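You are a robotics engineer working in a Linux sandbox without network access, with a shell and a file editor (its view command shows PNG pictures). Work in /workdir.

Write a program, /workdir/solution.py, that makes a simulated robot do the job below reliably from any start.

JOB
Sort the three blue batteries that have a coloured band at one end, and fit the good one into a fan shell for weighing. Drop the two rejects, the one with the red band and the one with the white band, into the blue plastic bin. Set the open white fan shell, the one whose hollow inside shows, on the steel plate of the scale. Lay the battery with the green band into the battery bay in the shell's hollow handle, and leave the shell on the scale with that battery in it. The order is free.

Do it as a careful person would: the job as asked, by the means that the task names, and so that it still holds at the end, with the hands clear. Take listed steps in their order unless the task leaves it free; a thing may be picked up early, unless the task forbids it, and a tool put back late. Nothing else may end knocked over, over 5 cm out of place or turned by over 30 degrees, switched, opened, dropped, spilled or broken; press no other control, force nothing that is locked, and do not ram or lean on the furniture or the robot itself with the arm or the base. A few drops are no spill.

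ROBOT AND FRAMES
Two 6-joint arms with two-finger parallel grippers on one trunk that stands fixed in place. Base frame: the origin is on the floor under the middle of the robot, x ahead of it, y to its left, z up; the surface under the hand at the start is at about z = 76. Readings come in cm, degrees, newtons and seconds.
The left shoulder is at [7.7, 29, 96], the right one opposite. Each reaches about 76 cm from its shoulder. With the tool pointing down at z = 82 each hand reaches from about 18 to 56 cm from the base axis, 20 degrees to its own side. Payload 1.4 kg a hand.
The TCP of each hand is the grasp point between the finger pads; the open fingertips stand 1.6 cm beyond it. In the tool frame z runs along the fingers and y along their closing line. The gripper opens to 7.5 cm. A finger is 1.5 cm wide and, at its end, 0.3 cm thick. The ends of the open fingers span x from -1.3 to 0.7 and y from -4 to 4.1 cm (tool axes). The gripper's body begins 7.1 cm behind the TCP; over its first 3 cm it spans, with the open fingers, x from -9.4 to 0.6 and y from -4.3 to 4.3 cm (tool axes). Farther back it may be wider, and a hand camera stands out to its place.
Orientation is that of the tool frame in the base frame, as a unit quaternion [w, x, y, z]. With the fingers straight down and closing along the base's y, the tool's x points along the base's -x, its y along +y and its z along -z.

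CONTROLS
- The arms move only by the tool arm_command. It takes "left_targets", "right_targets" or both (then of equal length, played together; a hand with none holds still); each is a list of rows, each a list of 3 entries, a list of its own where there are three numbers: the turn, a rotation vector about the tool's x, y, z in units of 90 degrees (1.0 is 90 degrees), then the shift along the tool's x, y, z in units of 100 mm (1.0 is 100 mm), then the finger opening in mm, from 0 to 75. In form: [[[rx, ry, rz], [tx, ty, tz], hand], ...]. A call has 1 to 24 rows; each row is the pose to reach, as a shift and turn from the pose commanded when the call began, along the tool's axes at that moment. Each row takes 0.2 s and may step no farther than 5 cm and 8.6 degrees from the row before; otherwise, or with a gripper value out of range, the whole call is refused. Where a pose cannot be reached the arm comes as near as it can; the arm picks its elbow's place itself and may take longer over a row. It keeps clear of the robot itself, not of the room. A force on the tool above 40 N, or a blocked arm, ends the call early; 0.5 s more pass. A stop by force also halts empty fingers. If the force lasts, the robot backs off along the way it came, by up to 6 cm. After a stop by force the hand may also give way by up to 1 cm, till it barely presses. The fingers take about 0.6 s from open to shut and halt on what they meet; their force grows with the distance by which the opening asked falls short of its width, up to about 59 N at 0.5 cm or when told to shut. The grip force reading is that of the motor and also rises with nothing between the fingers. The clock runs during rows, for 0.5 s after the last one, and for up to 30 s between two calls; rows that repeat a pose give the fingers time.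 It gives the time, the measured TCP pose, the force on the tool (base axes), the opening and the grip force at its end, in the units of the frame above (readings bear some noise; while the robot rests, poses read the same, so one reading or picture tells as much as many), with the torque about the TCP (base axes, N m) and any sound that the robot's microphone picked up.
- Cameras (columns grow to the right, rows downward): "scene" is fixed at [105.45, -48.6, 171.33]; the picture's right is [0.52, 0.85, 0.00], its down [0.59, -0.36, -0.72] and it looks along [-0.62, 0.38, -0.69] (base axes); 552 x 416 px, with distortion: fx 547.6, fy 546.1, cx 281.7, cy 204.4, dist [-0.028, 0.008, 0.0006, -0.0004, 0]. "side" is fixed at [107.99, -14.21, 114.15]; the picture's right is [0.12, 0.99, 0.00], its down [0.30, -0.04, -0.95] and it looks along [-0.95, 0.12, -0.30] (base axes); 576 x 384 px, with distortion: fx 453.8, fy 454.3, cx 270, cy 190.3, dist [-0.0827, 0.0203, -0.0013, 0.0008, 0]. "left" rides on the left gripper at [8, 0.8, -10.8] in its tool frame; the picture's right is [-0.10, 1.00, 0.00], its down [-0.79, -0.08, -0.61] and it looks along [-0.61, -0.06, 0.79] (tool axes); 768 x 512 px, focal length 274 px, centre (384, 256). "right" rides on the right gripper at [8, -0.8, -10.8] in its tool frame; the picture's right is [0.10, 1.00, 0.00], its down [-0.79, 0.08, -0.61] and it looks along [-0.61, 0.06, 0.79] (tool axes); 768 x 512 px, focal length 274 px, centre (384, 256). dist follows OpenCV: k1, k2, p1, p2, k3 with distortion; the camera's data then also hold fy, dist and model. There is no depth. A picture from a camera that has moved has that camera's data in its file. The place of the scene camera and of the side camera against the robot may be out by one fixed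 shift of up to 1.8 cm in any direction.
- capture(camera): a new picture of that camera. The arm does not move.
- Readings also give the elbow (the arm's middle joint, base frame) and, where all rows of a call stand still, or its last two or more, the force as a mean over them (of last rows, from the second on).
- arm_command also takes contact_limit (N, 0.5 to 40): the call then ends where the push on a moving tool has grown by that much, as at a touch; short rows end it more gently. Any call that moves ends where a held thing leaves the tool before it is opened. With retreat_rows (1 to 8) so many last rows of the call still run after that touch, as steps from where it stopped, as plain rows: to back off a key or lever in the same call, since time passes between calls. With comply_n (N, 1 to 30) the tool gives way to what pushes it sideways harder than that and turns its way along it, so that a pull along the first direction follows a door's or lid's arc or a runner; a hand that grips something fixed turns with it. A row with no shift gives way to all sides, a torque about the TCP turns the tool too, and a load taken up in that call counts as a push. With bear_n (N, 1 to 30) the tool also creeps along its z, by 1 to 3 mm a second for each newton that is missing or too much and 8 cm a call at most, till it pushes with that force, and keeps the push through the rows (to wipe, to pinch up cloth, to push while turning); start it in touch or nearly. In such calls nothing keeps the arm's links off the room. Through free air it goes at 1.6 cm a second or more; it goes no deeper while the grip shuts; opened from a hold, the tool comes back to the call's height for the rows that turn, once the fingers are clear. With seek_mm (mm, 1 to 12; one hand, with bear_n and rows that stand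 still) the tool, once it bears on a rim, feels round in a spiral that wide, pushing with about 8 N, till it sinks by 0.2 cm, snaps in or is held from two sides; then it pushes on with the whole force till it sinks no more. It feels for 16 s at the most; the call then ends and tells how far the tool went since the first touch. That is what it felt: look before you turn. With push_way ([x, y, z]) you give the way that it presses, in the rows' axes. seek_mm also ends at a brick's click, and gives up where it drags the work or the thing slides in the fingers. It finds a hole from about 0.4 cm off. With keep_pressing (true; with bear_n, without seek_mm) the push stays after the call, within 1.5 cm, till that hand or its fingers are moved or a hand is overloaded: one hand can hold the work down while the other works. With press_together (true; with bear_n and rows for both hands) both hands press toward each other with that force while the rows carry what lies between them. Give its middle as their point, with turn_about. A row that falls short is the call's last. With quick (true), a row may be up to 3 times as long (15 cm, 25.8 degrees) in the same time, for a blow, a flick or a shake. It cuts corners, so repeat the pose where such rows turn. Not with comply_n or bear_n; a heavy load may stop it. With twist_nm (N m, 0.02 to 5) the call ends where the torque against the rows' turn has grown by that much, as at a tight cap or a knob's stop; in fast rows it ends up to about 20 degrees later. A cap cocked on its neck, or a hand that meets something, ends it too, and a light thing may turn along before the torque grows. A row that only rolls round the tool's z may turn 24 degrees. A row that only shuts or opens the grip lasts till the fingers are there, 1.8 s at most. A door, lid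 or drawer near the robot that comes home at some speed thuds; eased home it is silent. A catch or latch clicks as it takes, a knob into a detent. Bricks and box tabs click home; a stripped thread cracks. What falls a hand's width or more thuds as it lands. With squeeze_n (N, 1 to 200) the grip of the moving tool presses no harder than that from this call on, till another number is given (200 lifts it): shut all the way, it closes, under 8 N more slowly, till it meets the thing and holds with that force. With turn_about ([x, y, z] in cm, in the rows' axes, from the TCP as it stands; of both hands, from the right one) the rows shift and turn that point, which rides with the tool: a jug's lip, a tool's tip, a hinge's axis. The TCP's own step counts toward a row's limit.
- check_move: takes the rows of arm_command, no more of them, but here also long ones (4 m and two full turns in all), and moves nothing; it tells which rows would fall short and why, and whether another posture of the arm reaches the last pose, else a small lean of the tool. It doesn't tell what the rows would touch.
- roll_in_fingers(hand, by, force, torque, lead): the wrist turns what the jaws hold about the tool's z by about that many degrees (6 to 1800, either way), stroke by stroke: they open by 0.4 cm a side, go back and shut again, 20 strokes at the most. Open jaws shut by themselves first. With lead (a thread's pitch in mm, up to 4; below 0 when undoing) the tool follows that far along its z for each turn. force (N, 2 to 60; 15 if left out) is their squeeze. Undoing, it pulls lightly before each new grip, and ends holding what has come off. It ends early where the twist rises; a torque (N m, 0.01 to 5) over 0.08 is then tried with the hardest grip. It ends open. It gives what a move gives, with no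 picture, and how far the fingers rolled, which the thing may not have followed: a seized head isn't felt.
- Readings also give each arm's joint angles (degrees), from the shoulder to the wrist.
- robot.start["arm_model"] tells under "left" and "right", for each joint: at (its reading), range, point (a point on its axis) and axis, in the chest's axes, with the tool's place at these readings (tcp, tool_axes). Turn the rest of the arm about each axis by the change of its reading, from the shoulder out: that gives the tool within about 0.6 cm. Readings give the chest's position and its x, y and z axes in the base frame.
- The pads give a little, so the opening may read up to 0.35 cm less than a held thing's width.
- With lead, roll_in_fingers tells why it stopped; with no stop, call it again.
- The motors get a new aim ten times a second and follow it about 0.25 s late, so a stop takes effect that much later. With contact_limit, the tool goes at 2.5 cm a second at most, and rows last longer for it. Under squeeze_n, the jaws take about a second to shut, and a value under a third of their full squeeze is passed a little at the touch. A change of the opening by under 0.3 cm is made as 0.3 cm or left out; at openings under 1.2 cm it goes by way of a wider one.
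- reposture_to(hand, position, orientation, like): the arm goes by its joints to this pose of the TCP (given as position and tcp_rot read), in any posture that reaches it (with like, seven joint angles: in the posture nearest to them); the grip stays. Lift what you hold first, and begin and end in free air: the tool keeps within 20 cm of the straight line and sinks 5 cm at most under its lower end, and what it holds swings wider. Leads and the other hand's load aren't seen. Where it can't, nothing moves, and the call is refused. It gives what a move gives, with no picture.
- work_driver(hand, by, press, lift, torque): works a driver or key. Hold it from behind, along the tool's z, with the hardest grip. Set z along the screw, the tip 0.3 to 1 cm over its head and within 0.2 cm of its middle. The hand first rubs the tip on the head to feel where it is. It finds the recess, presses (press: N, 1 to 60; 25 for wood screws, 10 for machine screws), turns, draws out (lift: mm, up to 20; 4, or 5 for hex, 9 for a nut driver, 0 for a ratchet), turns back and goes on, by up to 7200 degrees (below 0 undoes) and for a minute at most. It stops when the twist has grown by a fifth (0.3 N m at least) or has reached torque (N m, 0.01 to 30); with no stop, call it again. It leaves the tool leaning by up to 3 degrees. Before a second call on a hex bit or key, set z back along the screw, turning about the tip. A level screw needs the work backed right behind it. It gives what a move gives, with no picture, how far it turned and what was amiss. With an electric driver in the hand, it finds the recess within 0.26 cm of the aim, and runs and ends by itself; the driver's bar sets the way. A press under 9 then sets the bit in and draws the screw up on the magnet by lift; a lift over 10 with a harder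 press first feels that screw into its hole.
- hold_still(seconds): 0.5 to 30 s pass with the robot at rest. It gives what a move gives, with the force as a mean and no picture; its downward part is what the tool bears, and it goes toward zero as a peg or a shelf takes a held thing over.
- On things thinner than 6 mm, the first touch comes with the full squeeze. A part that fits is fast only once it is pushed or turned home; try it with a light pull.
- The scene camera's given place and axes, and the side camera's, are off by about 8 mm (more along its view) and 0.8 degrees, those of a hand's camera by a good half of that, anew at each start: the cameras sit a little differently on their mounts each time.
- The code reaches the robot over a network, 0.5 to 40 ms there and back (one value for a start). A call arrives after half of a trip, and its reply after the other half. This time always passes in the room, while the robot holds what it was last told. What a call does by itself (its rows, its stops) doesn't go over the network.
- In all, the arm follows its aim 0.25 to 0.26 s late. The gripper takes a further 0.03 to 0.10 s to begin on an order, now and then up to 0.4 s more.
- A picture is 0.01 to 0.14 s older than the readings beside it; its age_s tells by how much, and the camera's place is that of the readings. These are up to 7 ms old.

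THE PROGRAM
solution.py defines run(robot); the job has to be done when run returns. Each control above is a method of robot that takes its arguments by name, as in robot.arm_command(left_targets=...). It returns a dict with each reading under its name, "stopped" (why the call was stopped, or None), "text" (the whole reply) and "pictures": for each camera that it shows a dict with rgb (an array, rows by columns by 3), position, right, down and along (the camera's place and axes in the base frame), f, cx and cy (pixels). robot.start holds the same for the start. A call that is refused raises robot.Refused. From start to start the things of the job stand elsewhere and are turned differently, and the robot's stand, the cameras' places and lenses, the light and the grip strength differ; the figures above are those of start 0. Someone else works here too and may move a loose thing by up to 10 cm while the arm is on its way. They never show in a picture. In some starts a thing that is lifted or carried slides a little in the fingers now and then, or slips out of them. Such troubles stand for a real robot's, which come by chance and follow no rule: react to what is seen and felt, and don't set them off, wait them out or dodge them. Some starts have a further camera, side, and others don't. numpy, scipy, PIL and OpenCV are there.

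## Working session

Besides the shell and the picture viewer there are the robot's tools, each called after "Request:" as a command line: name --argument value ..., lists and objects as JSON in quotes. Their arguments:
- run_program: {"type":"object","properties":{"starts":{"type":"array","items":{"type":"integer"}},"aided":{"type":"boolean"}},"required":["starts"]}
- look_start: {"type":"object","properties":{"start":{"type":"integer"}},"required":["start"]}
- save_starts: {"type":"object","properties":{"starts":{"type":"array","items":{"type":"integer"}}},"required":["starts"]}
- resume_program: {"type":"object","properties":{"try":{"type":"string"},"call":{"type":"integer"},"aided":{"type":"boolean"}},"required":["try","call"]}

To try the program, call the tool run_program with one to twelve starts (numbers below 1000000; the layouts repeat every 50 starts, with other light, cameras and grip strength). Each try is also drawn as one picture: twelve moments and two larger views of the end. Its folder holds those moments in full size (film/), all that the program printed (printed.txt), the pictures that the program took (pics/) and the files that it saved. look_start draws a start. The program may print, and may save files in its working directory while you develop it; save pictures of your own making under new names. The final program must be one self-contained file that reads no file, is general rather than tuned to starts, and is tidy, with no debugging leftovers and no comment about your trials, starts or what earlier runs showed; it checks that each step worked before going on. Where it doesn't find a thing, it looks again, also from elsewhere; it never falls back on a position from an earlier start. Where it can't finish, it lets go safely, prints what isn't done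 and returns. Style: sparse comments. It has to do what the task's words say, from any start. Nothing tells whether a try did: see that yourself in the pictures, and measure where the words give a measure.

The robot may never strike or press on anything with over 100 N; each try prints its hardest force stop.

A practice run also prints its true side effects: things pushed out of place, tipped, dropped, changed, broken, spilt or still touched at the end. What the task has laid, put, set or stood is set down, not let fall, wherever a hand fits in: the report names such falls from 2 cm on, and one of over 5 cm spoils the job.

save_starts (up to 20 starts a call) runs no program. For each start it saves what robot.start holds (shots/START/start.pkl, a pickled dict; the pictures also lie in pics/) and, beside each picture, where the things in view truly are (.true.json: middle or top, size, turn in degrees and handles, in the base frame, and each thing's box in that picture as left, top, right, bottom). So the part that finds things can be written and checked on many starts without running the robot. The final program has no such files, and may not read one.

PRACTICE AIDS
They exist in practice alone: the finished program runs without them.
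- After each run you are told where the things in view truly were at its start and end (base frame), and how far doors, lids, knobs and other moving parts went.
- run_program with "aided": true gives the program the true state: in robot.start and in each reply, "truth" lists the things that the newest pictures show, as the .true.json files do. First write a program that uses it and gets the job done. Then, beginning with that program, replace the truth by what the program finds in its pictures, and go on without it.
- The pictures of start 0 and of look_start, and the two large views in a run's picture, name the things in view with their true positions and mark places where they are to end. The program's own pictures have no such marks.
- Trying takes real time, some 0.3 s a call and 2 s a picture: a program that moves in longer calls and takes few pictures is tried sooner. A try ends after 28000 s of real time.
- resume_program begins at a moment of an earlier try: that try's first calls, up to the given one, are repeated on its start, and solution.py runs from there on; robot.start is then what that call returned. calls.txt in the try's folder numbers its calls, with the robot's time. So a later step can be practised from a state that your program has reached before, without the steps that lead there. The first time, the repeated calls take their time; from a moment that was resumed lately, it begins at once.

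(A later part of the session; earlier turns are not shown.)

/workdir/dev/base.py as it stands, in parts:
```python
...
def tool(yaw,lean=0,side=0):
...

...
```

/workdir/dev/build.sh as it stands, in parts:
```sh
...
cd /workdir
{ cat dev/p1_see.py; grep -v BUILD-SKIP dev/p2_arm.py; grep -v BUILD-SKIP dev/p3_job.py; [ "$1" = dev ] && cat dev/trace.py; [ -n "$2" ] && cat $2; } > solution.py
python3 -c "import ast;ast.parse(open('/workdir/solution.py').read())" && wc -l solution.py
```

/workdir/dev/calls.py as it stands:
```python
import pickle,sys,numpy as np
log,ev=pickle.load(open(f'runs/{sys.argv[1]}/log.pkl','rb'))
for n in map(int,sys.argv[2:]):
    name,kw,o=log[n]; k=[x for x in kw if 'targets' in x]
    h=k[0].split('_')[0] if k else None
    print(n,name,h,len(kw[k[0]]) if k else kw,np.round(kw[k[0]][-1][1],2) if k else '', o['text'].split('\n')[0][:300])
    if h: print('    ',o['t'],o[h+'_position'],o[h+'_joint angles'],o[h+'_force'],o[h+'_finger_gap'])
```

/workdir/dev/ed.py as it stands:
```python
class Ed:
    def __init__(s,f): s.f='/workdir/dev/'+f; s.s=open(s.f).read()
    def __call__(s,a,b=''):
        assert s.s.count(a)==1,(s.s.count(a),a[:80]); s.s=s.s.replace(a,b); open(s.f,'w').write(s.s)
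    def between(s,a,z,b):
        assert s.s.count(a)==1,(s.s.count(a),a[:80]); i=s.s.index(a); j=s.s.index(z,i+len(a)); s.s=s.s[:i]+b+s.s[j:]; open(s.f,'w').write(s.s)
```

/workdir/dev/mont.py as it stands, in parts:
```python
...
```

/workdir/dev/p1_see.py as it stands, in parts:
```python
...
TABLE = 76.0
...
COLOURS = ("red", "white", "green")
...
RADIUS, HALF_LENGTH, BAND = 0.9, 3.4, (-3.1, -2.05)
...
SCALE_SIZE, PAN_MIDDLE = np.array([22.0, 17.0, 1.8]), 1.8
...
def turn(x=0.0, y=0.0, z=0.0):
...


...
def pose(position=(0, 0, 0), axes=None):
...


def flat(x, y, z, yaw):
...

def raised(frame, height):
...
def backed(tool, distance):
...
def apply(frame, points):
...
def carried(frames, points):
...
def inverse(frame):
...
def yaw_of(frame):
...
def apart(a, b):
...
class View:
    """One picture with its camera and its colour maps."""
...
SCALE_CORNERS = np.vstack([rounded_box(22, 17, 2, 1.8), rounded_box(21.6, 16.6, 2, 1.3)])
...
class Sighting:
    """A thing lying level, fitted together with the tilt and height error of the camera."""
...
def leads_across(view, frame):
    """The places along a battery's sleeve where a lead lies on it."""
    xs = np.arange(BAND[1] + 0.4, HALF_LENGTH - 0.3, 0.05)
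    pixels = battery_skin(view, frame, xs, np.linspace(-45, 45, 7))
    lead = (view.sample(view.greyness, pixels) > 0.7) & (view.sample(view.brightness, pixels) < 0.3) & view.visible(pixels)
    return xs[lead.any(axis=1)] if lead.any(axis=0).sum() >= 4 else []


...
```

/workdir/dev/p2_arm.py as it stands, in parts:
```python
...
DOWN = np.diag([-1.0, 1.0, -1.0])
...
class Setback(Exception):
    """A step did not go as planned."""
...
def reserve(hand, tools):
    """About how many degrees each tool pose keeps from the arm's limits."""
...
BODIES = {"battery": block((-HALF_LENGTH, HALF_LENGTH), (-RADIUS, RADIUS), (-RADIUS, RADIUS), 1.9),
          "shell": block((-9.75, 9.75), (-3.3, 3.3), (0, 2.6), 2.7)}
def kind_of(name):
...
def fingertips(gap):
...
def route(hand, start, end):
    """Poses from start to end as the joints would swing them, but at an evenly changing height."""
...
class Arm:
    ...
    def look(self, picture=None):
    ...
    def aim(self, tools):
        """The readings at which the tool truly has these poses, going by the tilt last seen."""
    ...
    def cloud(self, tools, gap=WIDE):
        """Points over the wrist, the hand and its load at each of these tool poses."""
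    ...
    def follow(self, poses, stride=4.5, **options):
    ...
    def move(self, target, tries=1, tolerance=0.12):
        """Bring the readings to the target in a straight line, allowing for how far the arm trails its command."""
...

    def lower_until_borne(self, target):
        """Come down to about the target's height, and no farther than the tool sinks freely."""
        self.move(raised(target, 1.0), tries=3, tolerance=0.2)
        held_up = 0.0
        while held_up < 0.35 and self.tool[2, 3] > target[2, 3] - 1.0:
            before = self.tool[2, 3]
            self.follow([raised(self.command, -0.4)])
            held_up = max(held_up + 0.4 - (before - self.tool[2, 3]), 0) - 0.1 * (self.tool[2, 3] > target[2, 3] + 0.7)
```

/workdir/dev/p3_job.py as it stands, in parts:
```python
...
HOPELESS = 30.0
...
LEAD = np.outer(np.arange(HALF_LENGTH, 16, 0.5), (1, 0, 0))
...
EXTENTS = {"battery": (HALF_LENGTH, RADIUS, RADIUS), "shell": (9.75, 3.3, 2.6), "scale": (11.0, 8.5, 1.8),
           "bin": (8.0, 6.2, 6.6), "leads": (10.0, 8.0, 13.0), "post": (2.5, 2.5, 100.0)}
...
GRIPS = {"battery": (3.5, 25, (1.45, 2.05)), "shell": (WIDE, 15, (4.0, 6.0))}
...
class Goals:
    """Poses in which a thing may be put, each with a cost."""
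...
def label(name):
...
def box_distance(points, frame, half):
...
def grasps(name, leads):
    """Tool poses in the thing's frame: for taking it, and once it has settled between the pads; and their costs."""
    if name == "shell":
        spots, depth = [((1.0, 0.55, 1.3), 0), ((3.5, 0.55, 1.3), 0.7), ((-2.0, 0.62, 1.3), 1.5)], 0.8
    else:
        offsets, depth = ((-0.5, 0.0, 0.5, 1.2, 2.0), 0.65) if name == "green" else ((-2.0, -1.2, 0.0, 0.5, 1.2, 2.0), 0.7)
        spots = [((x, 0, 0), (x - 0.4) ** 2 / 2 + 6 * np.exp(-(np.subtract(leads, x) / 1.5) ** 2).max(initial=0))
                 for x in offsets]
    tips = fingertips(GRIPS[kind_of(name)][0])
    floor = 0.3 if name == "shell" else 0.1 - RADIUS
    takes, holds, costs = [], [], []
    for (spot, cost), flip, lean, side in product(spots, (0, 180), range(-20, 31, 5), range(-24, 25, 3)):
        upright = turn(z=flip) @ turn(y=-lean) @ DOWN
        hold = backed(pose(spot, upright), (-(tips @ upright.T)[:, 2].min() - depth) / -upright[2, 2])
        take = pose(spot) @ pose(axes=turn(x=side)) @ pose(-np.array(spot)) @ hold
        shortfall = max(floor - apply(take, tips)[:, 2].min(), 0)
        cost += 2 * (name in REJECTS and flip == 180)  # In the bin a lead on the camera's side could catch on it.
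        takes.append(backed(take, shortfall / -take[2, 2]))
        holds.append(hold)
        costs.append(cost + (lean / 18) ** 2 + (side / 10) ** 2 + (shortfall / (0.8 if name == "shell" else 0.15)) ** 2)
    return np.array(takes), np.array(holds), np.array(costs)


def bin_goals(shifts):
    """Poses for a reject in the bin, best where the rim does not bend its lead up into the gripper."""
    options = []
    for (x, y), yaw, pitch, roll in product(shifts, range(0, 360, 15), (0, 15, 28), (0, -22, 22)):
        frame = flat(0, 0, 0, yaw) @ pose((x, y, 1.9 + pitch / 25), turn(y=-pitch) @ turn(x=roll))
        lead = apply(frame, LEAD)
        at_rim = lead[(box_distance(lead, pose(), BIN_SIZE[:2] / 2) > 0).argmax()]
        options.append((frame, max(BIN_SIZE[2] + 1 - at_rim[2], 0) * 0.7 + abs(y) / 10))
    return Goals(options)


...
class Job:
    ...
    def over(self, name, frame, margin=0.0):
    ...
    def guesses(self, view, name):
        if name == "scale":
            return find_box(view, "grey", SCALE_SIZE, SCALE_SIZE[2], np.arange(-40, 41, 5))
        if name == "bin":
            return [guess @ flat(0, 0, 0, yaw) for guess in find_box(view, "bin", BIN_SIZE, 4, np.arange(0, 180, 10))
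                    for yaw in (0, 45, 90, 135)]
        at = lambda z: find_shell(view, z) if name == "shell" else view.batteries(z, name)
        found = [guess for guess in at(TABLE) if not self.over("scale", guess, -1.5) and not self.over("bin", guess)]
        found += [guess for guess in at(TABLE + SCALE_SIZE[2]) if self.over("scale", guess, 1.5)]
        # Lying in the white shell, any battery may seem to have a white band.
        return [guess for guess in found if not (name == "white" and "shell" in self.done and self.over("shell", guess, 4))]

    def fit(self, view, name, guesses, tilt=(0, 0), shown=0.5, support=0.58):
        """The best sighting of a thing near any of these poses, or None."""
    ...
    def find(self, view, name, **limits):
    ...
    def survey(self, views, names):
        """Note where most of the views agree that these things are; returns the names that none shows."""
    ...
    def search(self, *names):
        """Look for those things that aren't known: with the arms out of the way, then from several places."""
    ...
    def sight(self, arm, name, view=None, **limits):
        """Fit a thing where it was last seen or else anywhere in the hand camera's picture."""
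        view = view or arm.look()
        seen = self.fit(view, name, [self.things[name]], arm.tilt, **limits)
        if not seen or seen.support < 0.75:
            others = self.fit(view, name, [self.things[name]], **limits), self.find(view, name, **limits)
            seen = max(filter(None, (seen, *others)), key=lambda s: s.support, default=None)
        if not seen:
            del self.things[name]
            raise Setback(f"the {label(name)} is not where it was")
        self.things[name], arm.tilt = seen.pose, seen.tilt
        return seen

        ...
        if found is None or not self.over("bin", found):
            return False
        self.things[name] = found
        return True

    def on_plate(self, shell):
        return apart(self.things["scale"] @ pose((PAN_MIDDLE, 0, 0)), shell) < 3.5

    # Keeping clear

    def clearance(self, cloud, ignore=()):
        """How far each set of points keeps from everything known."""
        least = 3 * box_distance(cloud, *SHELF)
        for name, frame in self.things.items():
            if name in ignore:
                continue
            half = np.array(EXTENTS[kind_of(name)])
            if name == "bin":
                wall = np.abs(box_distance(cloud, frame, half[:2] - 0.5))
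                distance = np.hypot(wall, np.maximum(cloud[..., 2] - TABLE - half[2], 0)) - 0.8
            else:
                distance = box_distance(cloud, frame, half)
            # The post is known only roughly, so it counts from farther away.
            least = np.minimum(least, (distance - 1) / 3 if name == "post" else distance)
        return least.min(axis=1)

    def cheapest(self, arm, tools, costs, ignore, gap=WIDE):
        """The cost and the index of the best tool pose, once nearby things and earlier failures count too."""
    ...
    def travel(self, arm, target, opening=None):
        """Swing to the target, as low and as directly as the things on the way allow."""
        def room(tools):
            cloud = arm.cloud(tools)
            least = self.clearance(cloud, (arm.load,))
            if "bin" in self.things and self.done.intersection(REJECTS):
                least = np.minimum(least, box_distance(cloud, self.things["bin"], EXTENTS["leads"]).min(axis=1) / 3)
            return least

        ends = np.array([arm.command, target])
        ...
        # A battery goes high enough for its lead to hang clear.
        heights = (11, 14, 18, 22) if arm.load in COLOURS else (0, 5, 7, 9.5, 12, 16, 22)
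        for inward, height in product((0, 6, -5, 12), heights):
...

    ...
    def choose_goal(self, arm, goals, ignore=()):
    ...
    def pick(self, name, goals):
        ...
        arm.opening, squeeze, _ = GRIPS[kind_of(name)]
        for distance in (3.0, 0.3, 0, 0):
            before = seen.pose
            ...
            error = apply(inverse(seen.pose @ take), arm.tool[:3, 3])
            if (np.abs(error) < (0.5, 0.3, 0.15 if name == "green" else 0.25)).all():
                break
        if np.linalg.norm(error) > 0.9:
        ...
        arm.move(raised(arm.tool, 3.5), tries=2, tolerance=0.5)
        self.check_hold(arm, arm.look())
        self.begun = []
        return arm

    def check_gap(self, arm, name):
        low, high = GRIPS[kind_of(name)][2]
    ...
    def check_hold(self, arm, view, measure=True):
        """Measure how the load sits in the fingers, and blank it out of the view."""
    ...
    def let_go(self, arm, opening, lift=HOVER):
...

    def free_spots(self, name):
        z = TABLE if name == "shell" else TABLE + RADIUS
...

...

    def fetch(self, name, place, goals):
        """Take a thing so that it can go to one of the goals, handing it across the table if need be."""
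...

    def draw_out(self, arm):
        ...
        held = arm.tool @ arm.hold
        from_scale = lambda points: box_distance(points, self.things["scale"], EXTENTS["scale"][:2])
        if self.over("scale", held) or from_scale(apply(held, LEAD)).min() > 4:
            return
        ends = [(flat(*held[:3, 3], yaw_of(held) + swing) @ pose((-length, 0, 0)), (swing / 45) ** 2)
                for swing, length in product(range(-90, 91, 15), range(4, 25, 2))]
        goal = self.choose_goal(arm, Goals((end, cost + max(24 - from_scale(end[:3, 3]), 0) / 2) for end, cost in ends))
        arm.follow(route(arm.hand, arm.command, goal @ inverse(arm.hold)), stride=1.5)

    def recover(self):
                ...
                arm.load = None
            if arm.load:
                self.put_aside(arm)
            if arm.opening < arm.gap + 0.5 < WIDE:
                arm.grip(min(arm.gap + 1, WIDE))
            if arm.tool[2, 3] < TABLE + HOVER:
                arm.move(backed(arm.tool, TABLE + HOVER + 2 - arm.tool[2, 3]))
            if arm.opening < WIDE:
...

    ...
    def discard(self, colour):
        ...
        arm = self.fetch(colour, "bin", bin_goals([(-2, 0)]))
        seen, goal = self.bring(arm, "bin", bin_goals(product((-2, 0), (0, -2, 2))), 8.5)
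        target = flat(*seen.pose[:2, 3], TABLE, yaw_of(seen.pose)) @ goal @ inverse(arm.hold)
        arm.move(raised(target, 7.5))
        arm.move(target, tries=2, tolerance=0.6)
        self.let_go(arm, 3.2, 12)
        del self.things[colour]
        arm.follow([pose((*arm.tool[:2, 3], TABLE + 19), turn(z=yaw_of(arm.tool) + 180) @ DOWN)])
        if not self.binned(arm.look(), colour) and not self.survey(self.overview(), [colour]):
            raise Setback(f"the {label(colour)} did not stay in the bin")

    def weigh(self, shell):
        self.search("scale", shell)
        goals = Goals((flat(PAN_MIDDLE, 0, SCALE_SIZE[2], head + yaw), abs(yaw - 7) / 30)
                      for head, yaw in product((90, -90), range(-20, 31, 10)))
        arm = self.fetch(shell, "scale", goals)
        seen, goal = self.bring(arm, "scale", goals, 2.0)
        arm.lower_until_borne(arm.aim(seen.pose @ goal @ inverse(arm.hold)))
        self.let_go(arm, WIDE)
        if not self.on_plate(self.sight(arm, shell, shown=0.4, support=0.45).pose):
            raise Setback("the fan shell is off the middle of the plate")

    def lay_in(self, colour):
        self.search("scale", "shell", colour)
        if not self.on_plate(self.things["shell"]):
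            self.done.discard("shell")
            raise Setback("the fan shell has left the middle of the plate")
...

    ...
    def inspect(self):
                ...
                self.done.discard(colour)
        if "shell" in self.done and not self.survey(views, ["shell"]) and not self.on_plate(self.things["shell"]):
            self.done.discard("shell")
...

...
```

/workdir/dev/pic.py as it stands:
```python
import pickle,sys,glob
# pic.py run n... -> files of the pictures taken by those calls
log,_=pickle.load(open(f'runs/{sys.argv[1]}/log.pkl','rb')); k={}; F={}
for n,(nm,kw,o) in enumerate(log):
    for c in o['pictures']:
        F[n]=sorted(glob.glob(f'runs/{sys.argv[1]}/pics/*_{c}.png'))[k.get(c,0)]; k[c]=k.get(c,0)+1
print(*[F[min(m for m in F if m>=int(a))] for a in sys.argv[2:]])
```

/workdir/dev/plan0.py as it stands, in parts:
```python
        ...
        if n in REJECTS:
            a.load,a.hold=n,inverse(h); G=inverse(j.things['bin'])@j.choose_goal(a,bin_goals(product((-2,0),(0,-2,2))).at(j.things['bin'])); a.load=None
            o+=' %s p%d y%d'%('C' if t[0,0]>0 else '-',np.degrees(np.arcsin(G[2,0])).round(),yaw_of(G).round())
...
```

View /tmp/m.png

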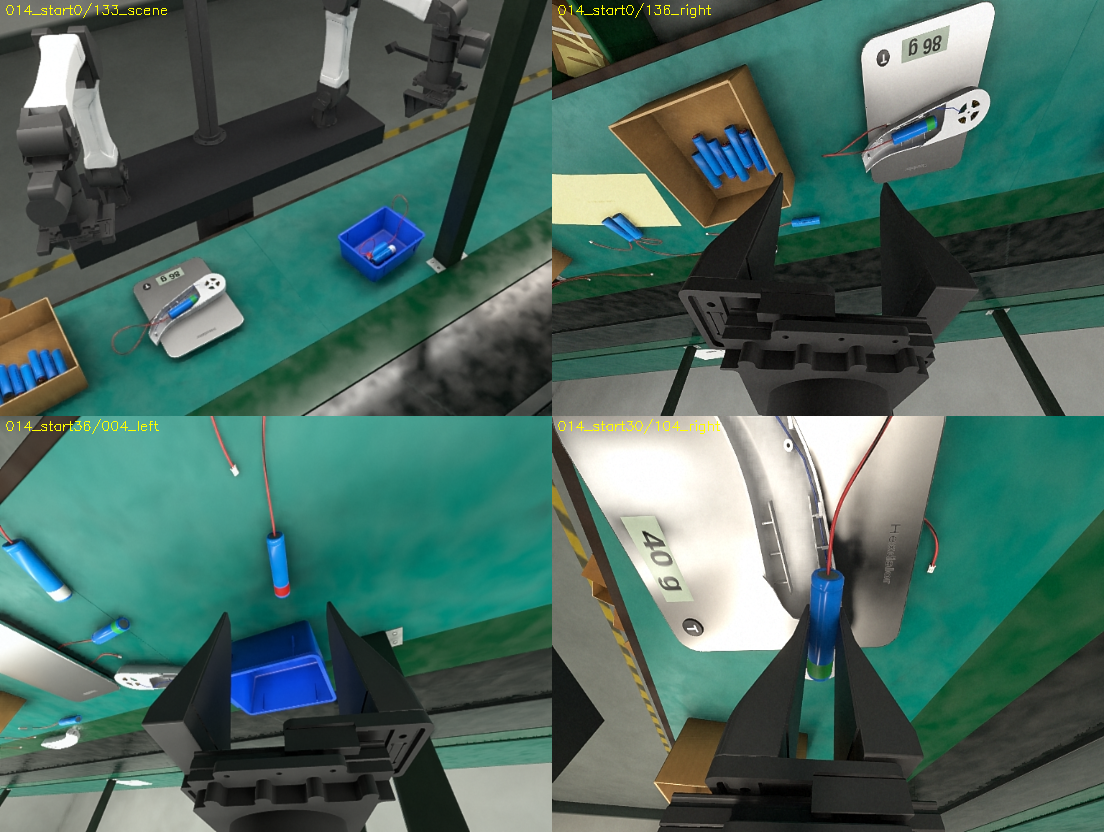

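```bash
cd /workdir; cat > dev/tr.py <<'E'
import sys,re
# tr.py RUN first last [pattern]
for l in open(f'runs/{sys.argv[1]}/trace.txt'):
    m=re.match(r'\[(\d+) ',l)
    if m and int(sys.argv[2])<=int(m[1])<=int(sys.argv[3]) and not re.search(r'travel.*\(29.00',l) and (len(sys.argv)<5 or re.search(sys.argv[4],l)): print(re.sub(r' +',' ',l.rstrip())[:190])
E
python3 dev/tr.py 014_start0 110 126; echo;  python3 dev/tr.py 014_start30 74 88; python3 dev/tr.py 014_start36 1 3
```

```text
[110 143s] binned white True (46.75 18.25 77.50 y-80.0) TRUE [47.7, 17.6, 77.3] y-83.0 t90
[110 143s] == inspect
[110 143s] == overview
[115 148s] binned red False TRUE [45.9, 16.6, 77.3] y98.0 t6
[115 148s] binned red False TRUE [45.9, 16.6, 77.3] y98.0 t6
[115 148s] binned red True (46.00 17.00 77.50 y90.0) TRUE [45.9, 16.6, 77.3] y98.0 t6
[115 148s] binned white True (48.00 13.75 77.50 y-80.0) TRUE [47.7, 17.6, 77.3] y-83.0 t90
[115 148s] survey [('shell', '(37.74 -29.74 77.60 y101.8)')] missing []
[115 148s] survey [('green', '(37.09 -28.72 78.59 y-78.6)')] missing []
[115 148s] == weigh shell
[115 148s] grasp shell right cost 0.2 (1.00 0.55 2.10 y-0.0) lean -0 side 0 at (37.74 -29.74 77.60 y101.8)
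[116 153s] travel right (37.00 -28.88 88.70 y101.8) lean -0 side 0 off [0.1, -0.0, 0.5]
[117 153s] SETBACK in sight : the fan shell is not where it was
[117 153s] == recover
[118 154s] == weigh shell
[118 154s] == overview
[123 158s] survey [('shell', '(37.27 -28.85 77.60 y101.8)')] missing []
[123 158s] grasp shell right cost 0.3 (1.00 0.55 2.10 y-0.0) lean -0 side 0 at (37.27 -28.85 77.60 y101.8)
[124 163s] travel right (36.53 -27.98 88.70 y101.8) lean -0 side 0 off [0.1, -0.3, 0.4]
[125 163s] sight shell (37.33 -27.46 77.16 y99.0) sh 0.93 su 0.87 tilt [0.8, 2.9] tool-in [-0.69, 0.84, 11.93] TRUE [37.8, -27.4, 79.1] y100.0 t0
[125 163s] grasp shell right cost -1.3 (1.00 0.55 2.10 y-0.0) lean -0 side 0 at (37.33 -27.46 77.16 y99.0)
[126 165s] move (36.78 -26.60 82.26 y99.0) err [0.08, 0.04, -0.06] trail [-0.16, 0.25, -0.33] F [-0.4, 0.1, 3.3]

[74 100s] move (36.79 -7.94 78.25 y-65.3) err [-0.09, -0.1, -0.11] trail [-0.02, -0.09, -0.25] F [-1.6, -1.5, 0.4]
[75 100s] sight green (36.62 -7.66 77.37 y-64.7) sh 1.00 su 0.98 tilt [-3.8, -1.8] tool-in [0.38, -0.09, 0.77] TRUE [36.8, -8.1, 76.9] y-64.0 t0
[77 102s] move (36.84 -8.11 78.32 y-64.7) err [-0.08, -0.04, -0.15] trail [0.11, -0.05, 0.12] F [0.9, 0.8, -0.2]
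[78 102s] sight green (36.66 -7.61 77.40 y-65.4) sh 1.00 su 0.87 tilt [-3.5, -1.6] tool-in [0.53, -0.14, 0.77] TRUE [36.8, -8.1, 76.9] y-64.0 t0
[79 104s] grip 0 gap 1.75
[80 105s] move (36.58 -8.37 81.56 y-64.7) err [-0.06, -0.09, -0.48] trail [0.35, 0.26, 0.71] F [1.3, 2.5, -3.6]
[81 105s] hold green [-0.55, -0.06, 0.64] x-axis [1.0, -0.0, -0.0] z [-0.0, 0.0, -1.0] gap 1.75 fit [0.59, 0.85] TRUE [36.5, -8.3, 79.9] y-64.0 t1
[81 105s] == draw_out
[82 109s] == bring shell
[84 116s] travel right (38.86 -20.33 82.90 y98.1) lean 0 side 0 off [-0.0, 0.1, 0.5]
[85 116s] hold green [-0.48, 0.03, 0.73] x-axis [1.0, 0.0, -0.03] z [-0.03, -0.0, -1.0] gap 1.75 fit [0.57, 0.96] TRUE [38.8, -20.9, 82.5] y100.0 t4
[85 116s] SETBACK in sight : the fan shell is not where it was
[87 116s] survey [] missing ['shell']
[87 116s] == recover
[88 118s] == put_aside
[2 8s] travel left (35.01 22.51 86.84 y158.9) lean 10 side 0 off [0.1, -0.1, 0.4]
[3 8s] sight red (37.42 21.81 77.37 y162.2) sh 1.00 su 0.91 tilt [0.1, 0.2] tool-in [2.38, 0.09, 9.9] TRUE [37.2, 21.7, 76.9] y163.0 t0
[3 8s] SETBACK in discard : a lead lies across the red-banded battery
[3 8s] == recover
```

```bash
cd /workdir; python3 dev/calls.py 014_start30 82 83 84; python3 dev/tr.py 014_start30 88 144 "==|travel|sight (shell|scale)|SETB|surv"; python3 - <<'E'
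import pickle
log,ev=pickle.load(open('runs/014_start30/log.pkl','rb'))
last={}
for n,(nm,kw,o) in enumerate(log):
    for t in o.get('truth',[]):
        if t['name'] in('bench scale','green-ringed battery plug'):
            v=(t['centre'],t['yaw'])
            if last.get(t['name'])!=v: print(n,t['name'],v); last[t['name']]=v
E
python3 dev/mont.py /tmp/m.png 3 0.67 all $(python3 dev/pic.py 014_start30 81 86 87 97 104 112)
```

```text
82 arm_command right 16 [-1.79  0.05 -0.06] t: 108.9
     108.9 [29.39, 5.75, 81.14] [62.4, 50.5, 0.0, 71.6, 60.6, 92.3, -52.5] [-0.6, -7.2, -0.9] 1.75
83 arm_command right 24 [ 2.6   0.23 -0.6 ] t: 114.2
     114.2 [37.75, -16.6, 86.66] [16.1, 23.3, 0.0, 102.7, 54.8, 90.4, 73.6] [3.7, 1.9, -0.9] 1.75
84 arm_command right 6 [-0.36 -0.1   0.41] t: 116.0
     116.0 [38.83, -20.22, 83.38] [9.4, 22.3, 0.0, 112.5, 44.6, 90.4, 90.8] [-1.0, 0.6, 1.7] 1.75
[88 118s] == put_aside
[89 121s] travel right (35.55 0.22 80.61 y150.3) lean 2 side -0 off [0.3, 0.1, 0.6]
[97 131s] == lay_in green
[97 131s] == overview
[102 136s] survey [('shell', '(36.52 -18.85 78.20 y-69.0)')] missing []
[103 142s] travel right (35.61 0.36 87.66 y149.9) lean -0 side 0 off [0.0, -0.1, 0.3]
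[119 154s] == draw_out
[119 154s] == bring shell
[120 157s] travel right (36.63 -17.59 83.24 y110.6) lean 2 side 0 off [0.0, 0.1, 0.4]
[121 157s] sight shell (36.15 -19.16 77.67 y-68.5) sh 0.45 su 0.85 tilt [-0.2, -1.3] tool-in [-1.37, 1.09, 6.01] TRUE [36.1, -19.3, 79.1] y-67.0 t0
[124 159s] sight shell (35.96 -19.22 77.67 y-66.2) sh 0.57 su 0.93 tilt [-0.5, -1.1] tool-in [-1.13, 0.86, 4.01] TRUE [36.0, -19.4, 79.1] y-65.0 t0
[126 160s] sight shell (35.85 -19.31 77.65 y-64.9) sh 0.56 su 0.94 tilt [-0.4, -1.0] tool-in [-1.24, 0.66, 3.16] TRUE [35.9, -19.5, 79.1] y-64.0 t0
[129 162s] sight shell (35.76 -19.15 77.70 y-64.0) sh 0.60 su 0.93 tilt [-0.4, -1.0] tool-in [-1.5, 0.52, 2.76] TRUE [35.8, -19.5, 79.1] y-63.0 t0
[132 164s] sight shell (35.76 -19.27 77.76 y-64.1) sh 0.57 su 0.96 tilt [-0.2, -1.4] tool-in [-1.83, 0.57, 2.84] TRUE [35.8, -19.5, 79.1] y-63.0 t0
[135 166s] sight shell (35.79 -19.24 77.74 y-64.1) sh 0.57 su 0.94 tilt [-0.5, -1.0] tool-in [-1.59, 0.54, 3.07] TRUE [35.8, -19.5, 79.1] y-63.0 t0
[139 170s] sight shell (35.77 -19.19 77.72 y-64.0) sh 1.00 su 0.95 tilt [-0.3, -1.4] tool-in [-2.33, 0.3, 8.89] TRUE [35.8, -19.5, 79.1] y-63.0 t0
[139 170s] == inspect
[139 170s] == overview
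[144 175s] survey [('shell', '(36.24 -19.03 78.14 y-65.2)')] missing []
[144 175s] survey [('green', '(36.11 -17.93 78.61 y115.4)')] missing []
0 bench scale ([36.0, -22.0, 76.9], -90.0)
35 green-ringed battery plug ([43.9, -11.4, 76.2], 61.0)
80 green-ringed battery plug ([44.2, -10.7, 76.2], 56.0)
82 bench scale ([35.0, -20.5, 76.9], -78.0)
82 green-ringed battery plug ([48.2, -19.5, 76.2], -84.0)
83 bench scale ([34.4, -19.8, 76.9], -73.0)
83 green-ringed battery plug ([47.3, -17.7, 76.4], -71.0)
84 green-ringed battery plug ([47.4, -17.4, 76.2], -78.0)
96 green-ringed battery plug ([47.4, -17.3, 76.2], -79.0)
121 green-ringed battery plug ([48.2, -16.4, 76.4], -10.0)
122 green-ringed battery plug ([48.0, -16.4, 76.2], 24.0)
125 green-ringed battery plug ([47.9, -16.4, 76.2], 25.0)
127 green-ringed battery plug ([47.9, -16.4, 76.2], 26.0)
```

View /tmp/m.png

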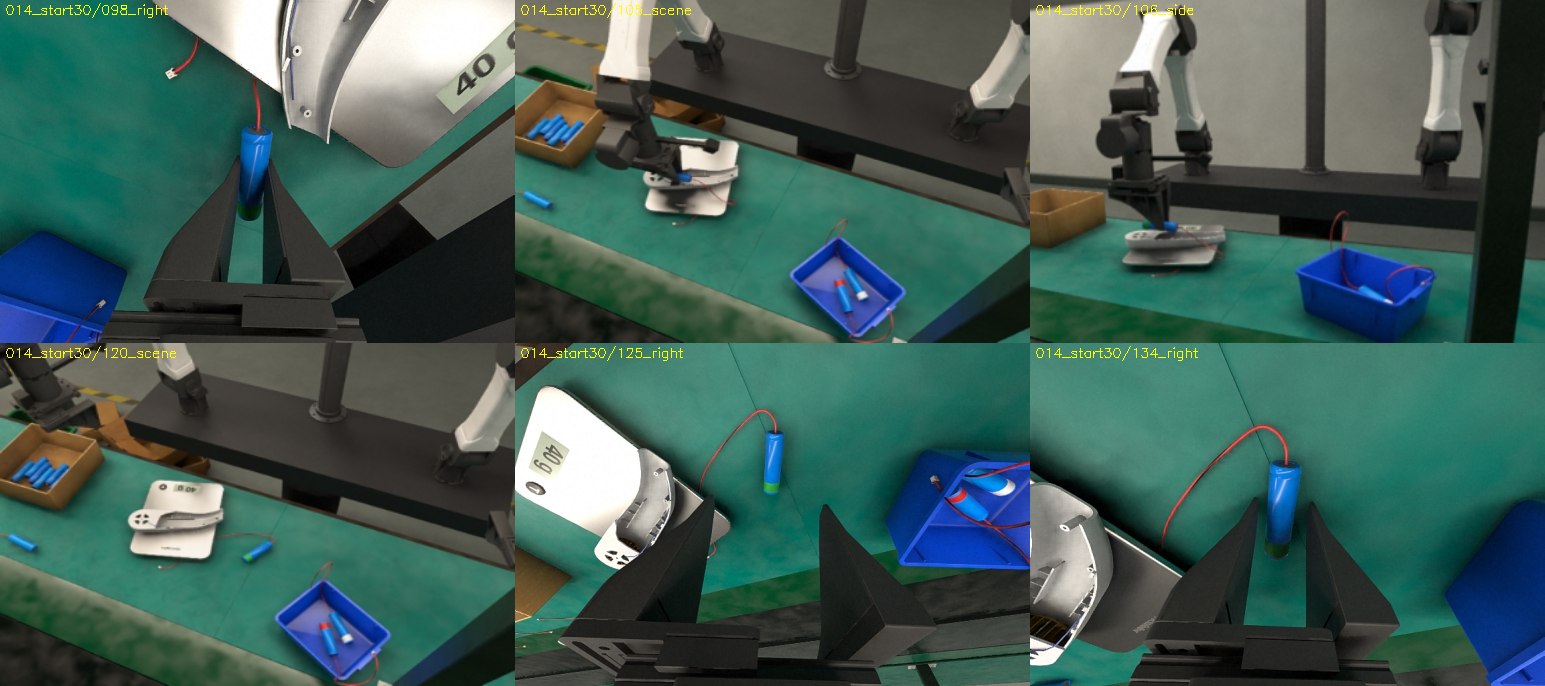

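```bash
cd /workdir/dev; python3 - <<'E'
from ed import Ed
e=Ed('p2_arm.py')
e.between('''    def lower_until_borne(self, target):''','''            held_up = max(''','''    def lower_until_borne(self, target, step=0.4):
        """Come down to the target's height, or as far as the tool sinks freely."""
        held_up = 0.0
        while held_up < 0.9 * step and self.tool[2, 3] > target[2, 3] + 0.15:
            before = self.tool[2, 3]
            asked = np.clip(before - target[2, 3], 0.4, step)
            self.follow([raised(self.command, -asked)])
''')
e('''            held_up = max(held_up + 0.4 - (before - self.tool[2, 3]), 0) - 0.1 * (self.tool[2, 3] > target[2, 3] + 0.7)''',
  '''            held_up = max(held_up + asked - (before - self.tool[2, 3]), 0) - 0.1 * (self.tool[2, 3] > target[2, 3] + 1.7)''')
e('''    def lower_until_borne(self, target, step=0.4):''','''    def set_down(self, target):
        self.move(raised(target, 1), tries=3, tolerance=0.2)
        self.lower_until_borne(raised(target, -1), 0.4)

    def lower_until_borne(self, target, step):''')
e=Ed('p1_see.py')
e('''    return xs[lead.any(axis=1)] if''','''    lead[np.cumprod(lead.any(axis=1)) > 0] = False  # That is still the band.
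    return xs[lead.any(axis=1)] if''')
e=Ed('p3_job.py')
e('''        offsets, depth = ((-0.5, 0.0, 0.5, 1.2, 2.0), 0.65) if name == "green" else ((-2.0, -1.2, 0.0, 0.5, 1.2, 2.0), 0.7)
''','''        offsets, depth = (-0.5, 0.0, 0.5, 1.2, 2.0) if name == "green" else (-2.0, -1.2, 0.0, 0.5, 1.2, 2.0), 0.75
''')
e('0.3 if name == "shell" else 0.1 - RADIUS','0.3 if name == "shell" else 0.05 - RADIUS')
e('(0, 15, 28), (0, -22, 22)','(-15, 0, 15, 28), (0, -20, 20)')
e('1.9 + pitch / 25','1.9 + abs(pitch) / 25')
e('''            others = self.fit(view, name, [self.things[name]], **limits), self.find(view, name, **limits)
            seen = max(filter(None, (seen, *others)), key=lambda s: s.support, default=None)
''','''            others = self.fit(view, name, [self.things[name]], **limits), self.find(view, name, **limits)
            seen = max(filter(None, (seen, *others)), key=lambda s: s.support, default=None)
        if not seen or seen.support < 0.65:
            nearby = [self.things[name] @ flat(x, y, 0, yaw) for x, y, yaw in product((-2, 0, 2), (-2.4, -1.2, 0, 1.2, 2.4), (-12, 0, 12))]
            seen = self.fit(view, name, nearby, arm.tilt, **{**limits, "support": 0.65}) or seen
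''')
e('''    def on_plate(self, shell):
        return apart(self.things["scale"] @ pose((PAN_MIDDLE, 0, 0)), shell) < 3.5
''','''    def off_centre(self):
        return apart(self.things["scale"] @ pose((PAN_MIDDLE, 0, 0)), self.things["shell"])
''')
e('''        if not self.on_plate(self.sight(arm, shell, shown=0.4, support=0.45).pose):
''','''        self.sight(arm, shell, shown=0.4, support=0.45)
        if self.off_centre() > 3.5:
''')
e('''        if not self.on_plate(self.things["shell"]):
''','''        if self.off_centre() > 6:
''')
e('''not self.survey(views, ["shell"]) and not self.on_plate(self.things["shell"]):''','''not self.survey(views, ["scale", "shell"]) and self.off_centre() > 6:''')
e.between('''            if name == "bin":
                wall =''','''            # The post is known''','''            distance = box_distance(cloud, frame, half)
            if name == "bin":
                inside = -box_distance(cloud, frame, half[:2] - 1)
                dips_in = np.take_along_axis(inside, cloud[..., 2].argmin(axis=1)[:, None], axis=1) > -0.5
                distance = np.where(dips_in, np.maximum(inside, cloud[..., 2] - TABLE - half[2]), distance)
''')
e('''        heights = (11, 14, 18, 22) if arm.load in COLOURS else''','''        heights = (11, 14, 18, 22) if arm.load in COLOURS and apart(*ends) > 6 else''')
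e('''        for distance in (3.0, 0.3, 0, 0):''','''        for distance in (3.0, 0.2, 0, 0, 0):''')
e('''            if (np.abs(error) < (0.5, 0.3, 0.15 if name == "green" else 0.25)).all():
''','''            if (np.abs(error - (0, 0, 0.1)) < (0.5, 0.3, 0.2)).all():
''')
e('''        self.check_hold(arm, arm.look())
        self.begun = []
''','''        self.check_hold(arm, arm.look())
        if name in COLOURS and apply(inverse(arm.hold), fingertips(arm.gap))[:, 2].min() > -0.35:
            raise Setback(f"the {label(name)} hangs at the very tips of the fingers")
        self.begun = []
''')
e.between('''    def free_spots(self, name):''','''    def fetch(self''','''    def free_spots(self, name, *preferred):
        """Places on the free middle of the table, which both arms reach."""
        z = TABLE if name == "shell" else TABLE + RADIUS
        middle = list(product(range(30, 46, 3), range(-12, 13, 3), range(0, 360, 30)))
        spots = np.array([flat(x, y, z, yaw) for x, y, yaw in (*preferred, *middle)])
        costs = np.r_[[-2] * len(preferred), [(abs(x - 36) + abs(y)) / 10 for x, y, _ in middle]]
        room = self.clearance(carried(spots, BODIES[kind_of(name)]), (name,))
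        costs = costs + np.maximum(4 - room, 0) + HOPELESS * (room < 0)
        best = np.argsort(costs)[:200]
        return Goals(zip(spots[best], costs[best]))

    def put_aside(self, arm, *preferred):
        target = self.choose_goal(arm, self.free_spots(arm.load, *preferred)) @ inverse(arm.hold)
        self.travel(arm, raised(target, 3))
        arm.set_down(arm.aim(target))
        self.let_go(arm, GRIPS[kind_of(arm.load)][0])

''')
e('''            if arm.load:
                self.put_aside(arm)
''','''            if arm.load:
                held = arm.tool @ arm.hold
                if self.over("bin", held, 2):
                    arm.move(backed(arm.tool, max(TABLE + 14 - arm.tool[2, 3], 0)))
                self.put_aside(arm, *[(*held[:2, 3], yaw_of(held))] * bool(held[0, 3] > 22))
''')
e('''        arm.follow(route(arm.hand, arm.command, goal @ inverse(arm.hold)), stride=1.5)
''','''        watch = lambda: Sighting(View(self.robot.capture(camera="scene")["pictures"]["scene"]), "scale", self.things["scale"])
        before, last = watch(), arm.command
        for frame in route(arm.hand, arm.command, goal @ inverse(arm.hold)):
            arm.follow([frame], stride=1.5)
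            now = watch()
            shift = np.linalg.norm(apply(now.pose, SCALE_CORNERS) - apply(before.pose, SCALE_CORNERS), axis=1).max()
            if shift > 1 and min(before.support, now.support) > 0.5:
                print("the lead is caught under the scale")
                arm.follow([last])
                return
            last = frame
''')
e('''bin_goals(product((-2, 0), (0, -2, 2)))''','''bin_goals(product((-2, 0, 2), (0, -2, 2)))''')
e('''        arm.move(target, tries=2, tolerance=0.6)
''','''        arm.lower_until_borne(target, 1.2)
        if arm.tool[2, 3] > target[2, 3] + 2:
            raise Setback(f"the {label(colour)} does not go down into the bin")
''')
e('''        arm.follow([pose((*arm.tool[:2, 3], TABLE + 19), turn(z=yaw_of(arm.tool) + 180) @ DOWN)])
''','''        upright = pose((*arm.tool[:2, 3], TABLE + 19), turn(z=yaw_of(arm.tool) + 180) @ DOWN)
        if reserve(arm.hand, upright[None])[0] > -10:
            arm.follow([upright])
''')
e('''        goals = Goals((flat(PAN_MIDDLE, 0, SCALE_SIZE[2], head + yaw), abs(yaw - 7) / 30)
''','''        # A lead that stays caught under the scale still reaches if the tail points its way.
        tethered = "green" in self.things and self.lead_under_scale(self.things["green"])
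        goals = Goals((flat(PAN_MIDDLE, 0, SCALE_SIZE[2], head + yaw), abs(yaw - 7) / 30 + 3 * (tethered and head > 0))
''')
e('''arm.lower_until_borne(arm.aim(seen.pose @ goal @ inverse(arm.hold)))''','''arm.set_down(arm.aim(seen.pose @ goal @ inverse(arm.hold)))''')
e('''        from_scale = lambda points: box_distance(points, self.things["scale"], EXTENTS["scale"][:2])
        if self.over("scale", held) or from_scale(apply(held, LEAD)).min() > 4:
            return
''','''        if not self.lead_under_scale(held):
            return
        from_scale = lambda point: box_distance(point, self.things["scale"], EXTENTS["scale"][:2])
''')
e('''    # Keeping clear
''','''    def lead_under_scale(self, battery):
        gaps = box_distance(apply(battery, LEAD), self.things["scale"], EXTENTS["scale"][:2])
        return gaps.min() < 4 and not self.over("scale", battery)

    # Keeping clear
''')
E
cd ..; sed -i 's/bin_goals(product((-2,0),(0,-2,2)))/bin_goals(product((-2,0,2),(0,-2,2)))/' dev/plan0.py; (python3 dev/plan0.py 0 20 > /tmp/a.txt & python3 dev/plan0.py 20 40 > /tmp/b.txt; wait); cat /tmp/a.txt /tmp/b.txt | tr -d "'" | cut -d, -f1,2 | paste - - ; python3 dev/t_leads.py 2>&1 | tail -5; cat dev/t_leads.py
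```

```text
0 [] {} [l 4.2 l-5 s3 C p-15 y75, l 1.3 l-5 s0 - p28 y-135	1 [] {} [l 3.2 l10 s3 - p0 y-90, l 3.1 l10 s3 C p0 y90
2 [] {} [l 3.1 l10 s3 - p0 y90, l 2.9 l10 s0 C p0 y-90	3 [] {} [l 7.1 l-10 s-3 C p-15 y90, l 0.9 l-10 s0 - p28 y-60
4 [] {} [l 2.9 l10 s0 C p0 y90, l 1.0 l-5 s0 - p15 y-90	5 [] {} [l 1.7 l0 s0 - p15 y90, l 2.9 l10 s0 C p0 y-90
6 [] {} [l 1.4 l0 s0 - p28 y-135, l 1.5 l0 s0 - p28 y-135	7 [] {} [l 1.0 l-5 s0 - p15 y-90, l 8.4 l-15 s6 C p-15 y180
8 [] {} [l 0.8 l-10 s0 - p28 y-45, l 12.6 l-20 s9 C p-15 y0	9 [] {} [l 1.9 l5 s0 - p15 y120, l 2.9 l10 s0 C p0 y-90
10 [] {} [l 0.9 l-5 s0 - p28 y-45, l 6.4 l-10 s6 C p-15 y90	11 [] {} [l 2.1 l0 s0 - p28 y-135, l 0.8 l-10 s0 - p28 y-60
12 [] {} [l 1.2 l-5 s-3 - p28 y-45, l 2.9 l10 s0 C p15 y0	13 [] {red: (3.4, 2)} [l 1.2 l-5 s3 - p28 y135
14 [] {} [l 3.7 l5 s-3 - p0 y-90, l 1.1 l-10 s-3 - p28 y-60	15 [] {} [l 2.4 l5 s3 - p15 y-75, l 7.8 l-15 s-6 C p-15 y180
16 [] {} [l 2.0 l5 s3 - p15 y-90, l 7.1 l-10 s-6 C p-15 y90	17 [] {} [l 3.0 l0 s-6 - p15 y105, l 1.0 l-5 s0 - p15 y90
18 [] {} [l 2.9 l10 s0 C p0 y90, l 0.9 l-10 s0 - p28 y-90	19 [] {} [l 1.4 l-15 s0 - p28 y-75, l 0.9 l-10 s0 - p28 y-105
20 [] {} [l 2.0 l0 s-3 - p28 y0, l 1.5 l0 s-3 - p28 y0	21 [] {} [l 2.2 l5 s-3 - p15 y60, l 0.9 l-10 s0 - p28 y-90
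22 [] {} [l 3.7 l15 s0 C p28 y-60, l 1.0 l-5 s0 - p28 y-105	23 [] {} [l 1.9 l-15 s0 - p28 y-120, l 4.5 l15 s-3 - p0 y-90
24 [] {} [l 1.4 l0 s0 - p15 y-90, l 2.9 l10 s0 C p0 y90	25 [] {} [l 1.5 l-5 s0 - p15 y-90, l 8.8 l-20 s-3 C p-15 y75
26 [] {} [l 4.0 l15 s0 C p15 y90, l 3.0 l10 s0 C p0 y90	27 [] {} [l 0.9 l-10 s0 - p15 y90, l 2.9 l10 s0 C p15 y-90
28 [] {} [l 1.9 l0 s-3 - p15 y-120, l 3.0 l10 s0 C p15 y0	29 [] {} [l -0.4 l-5 s0 - p28 y-135, l 4.9 l-5 s-6 C p-15 y105
30 [] {} [l 2.1 l0 s-3 - p15 y-90, l 3.0 l5 s0 C p0 y90	31 [] {} [l 3.0 l10 s0 C p0 y-90, l 2.9 l10 s0 C p0 y-90
32 [] {} [l 1.3 l-5 s0 - p28 y-120, l 3.1 l5 s0 C p-15 y60	33 [] {} [l 2.8 l5 s3 - p15 y-120, l 3.5 l0 s-3 C p-15 y90
34 [] {} [l 1.0 l-5 s0 - p28 y-120, l 2.9 l10 s0 C p0 y90	35 [] {} [l 6.4 l0 s-6 - p15 y-90, l 0.9 l-10 s0 - p28 y-120
from data import *
for run in sys.argv[1:]:
    out=[]
    for n,f,c,mk,tr,gap,ev in frames(run):
        if 'battery' in ev and gap>7 and n<100:
            v=mk(); F=ev['battery']; L=leads_across(v,F); col=[k for k in COLOURS if shows_band(v,F,k)]
            out.append('%s %s %s'%(f[-14:-4].strip('/'),col,np.round(L[[0,-1]],1) if len(L) else ''))
    print(run[5:],*out,sep=' | ')Traceback (most recent call last):
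  File "/workdir/dev/plan0.py", line 17, in <module>
    a.load,a.hold=n,inverse(h); G=inverse(j.things['bin'])@j.choose_goal(a,bin_goals(product((-2,0,2),(0,-2,2))).at(j.things['bin'])); a.load=None
                                                           ~~~~~~~~~~~~~^^^^^^^^^^^^^^^^^^^^^^^^^^^^^^^^^^^^^^^^^^^^^^^^^^^^^^^^^^^^^
  File "/workdir/dev/p3_job.py", line 295, in choose_goal
    raise Setback(f"the {label(arm.load)} cannot be put there with this grip")
p2_arm.Setback: the white-banded battery cannot be put there with this grip
```

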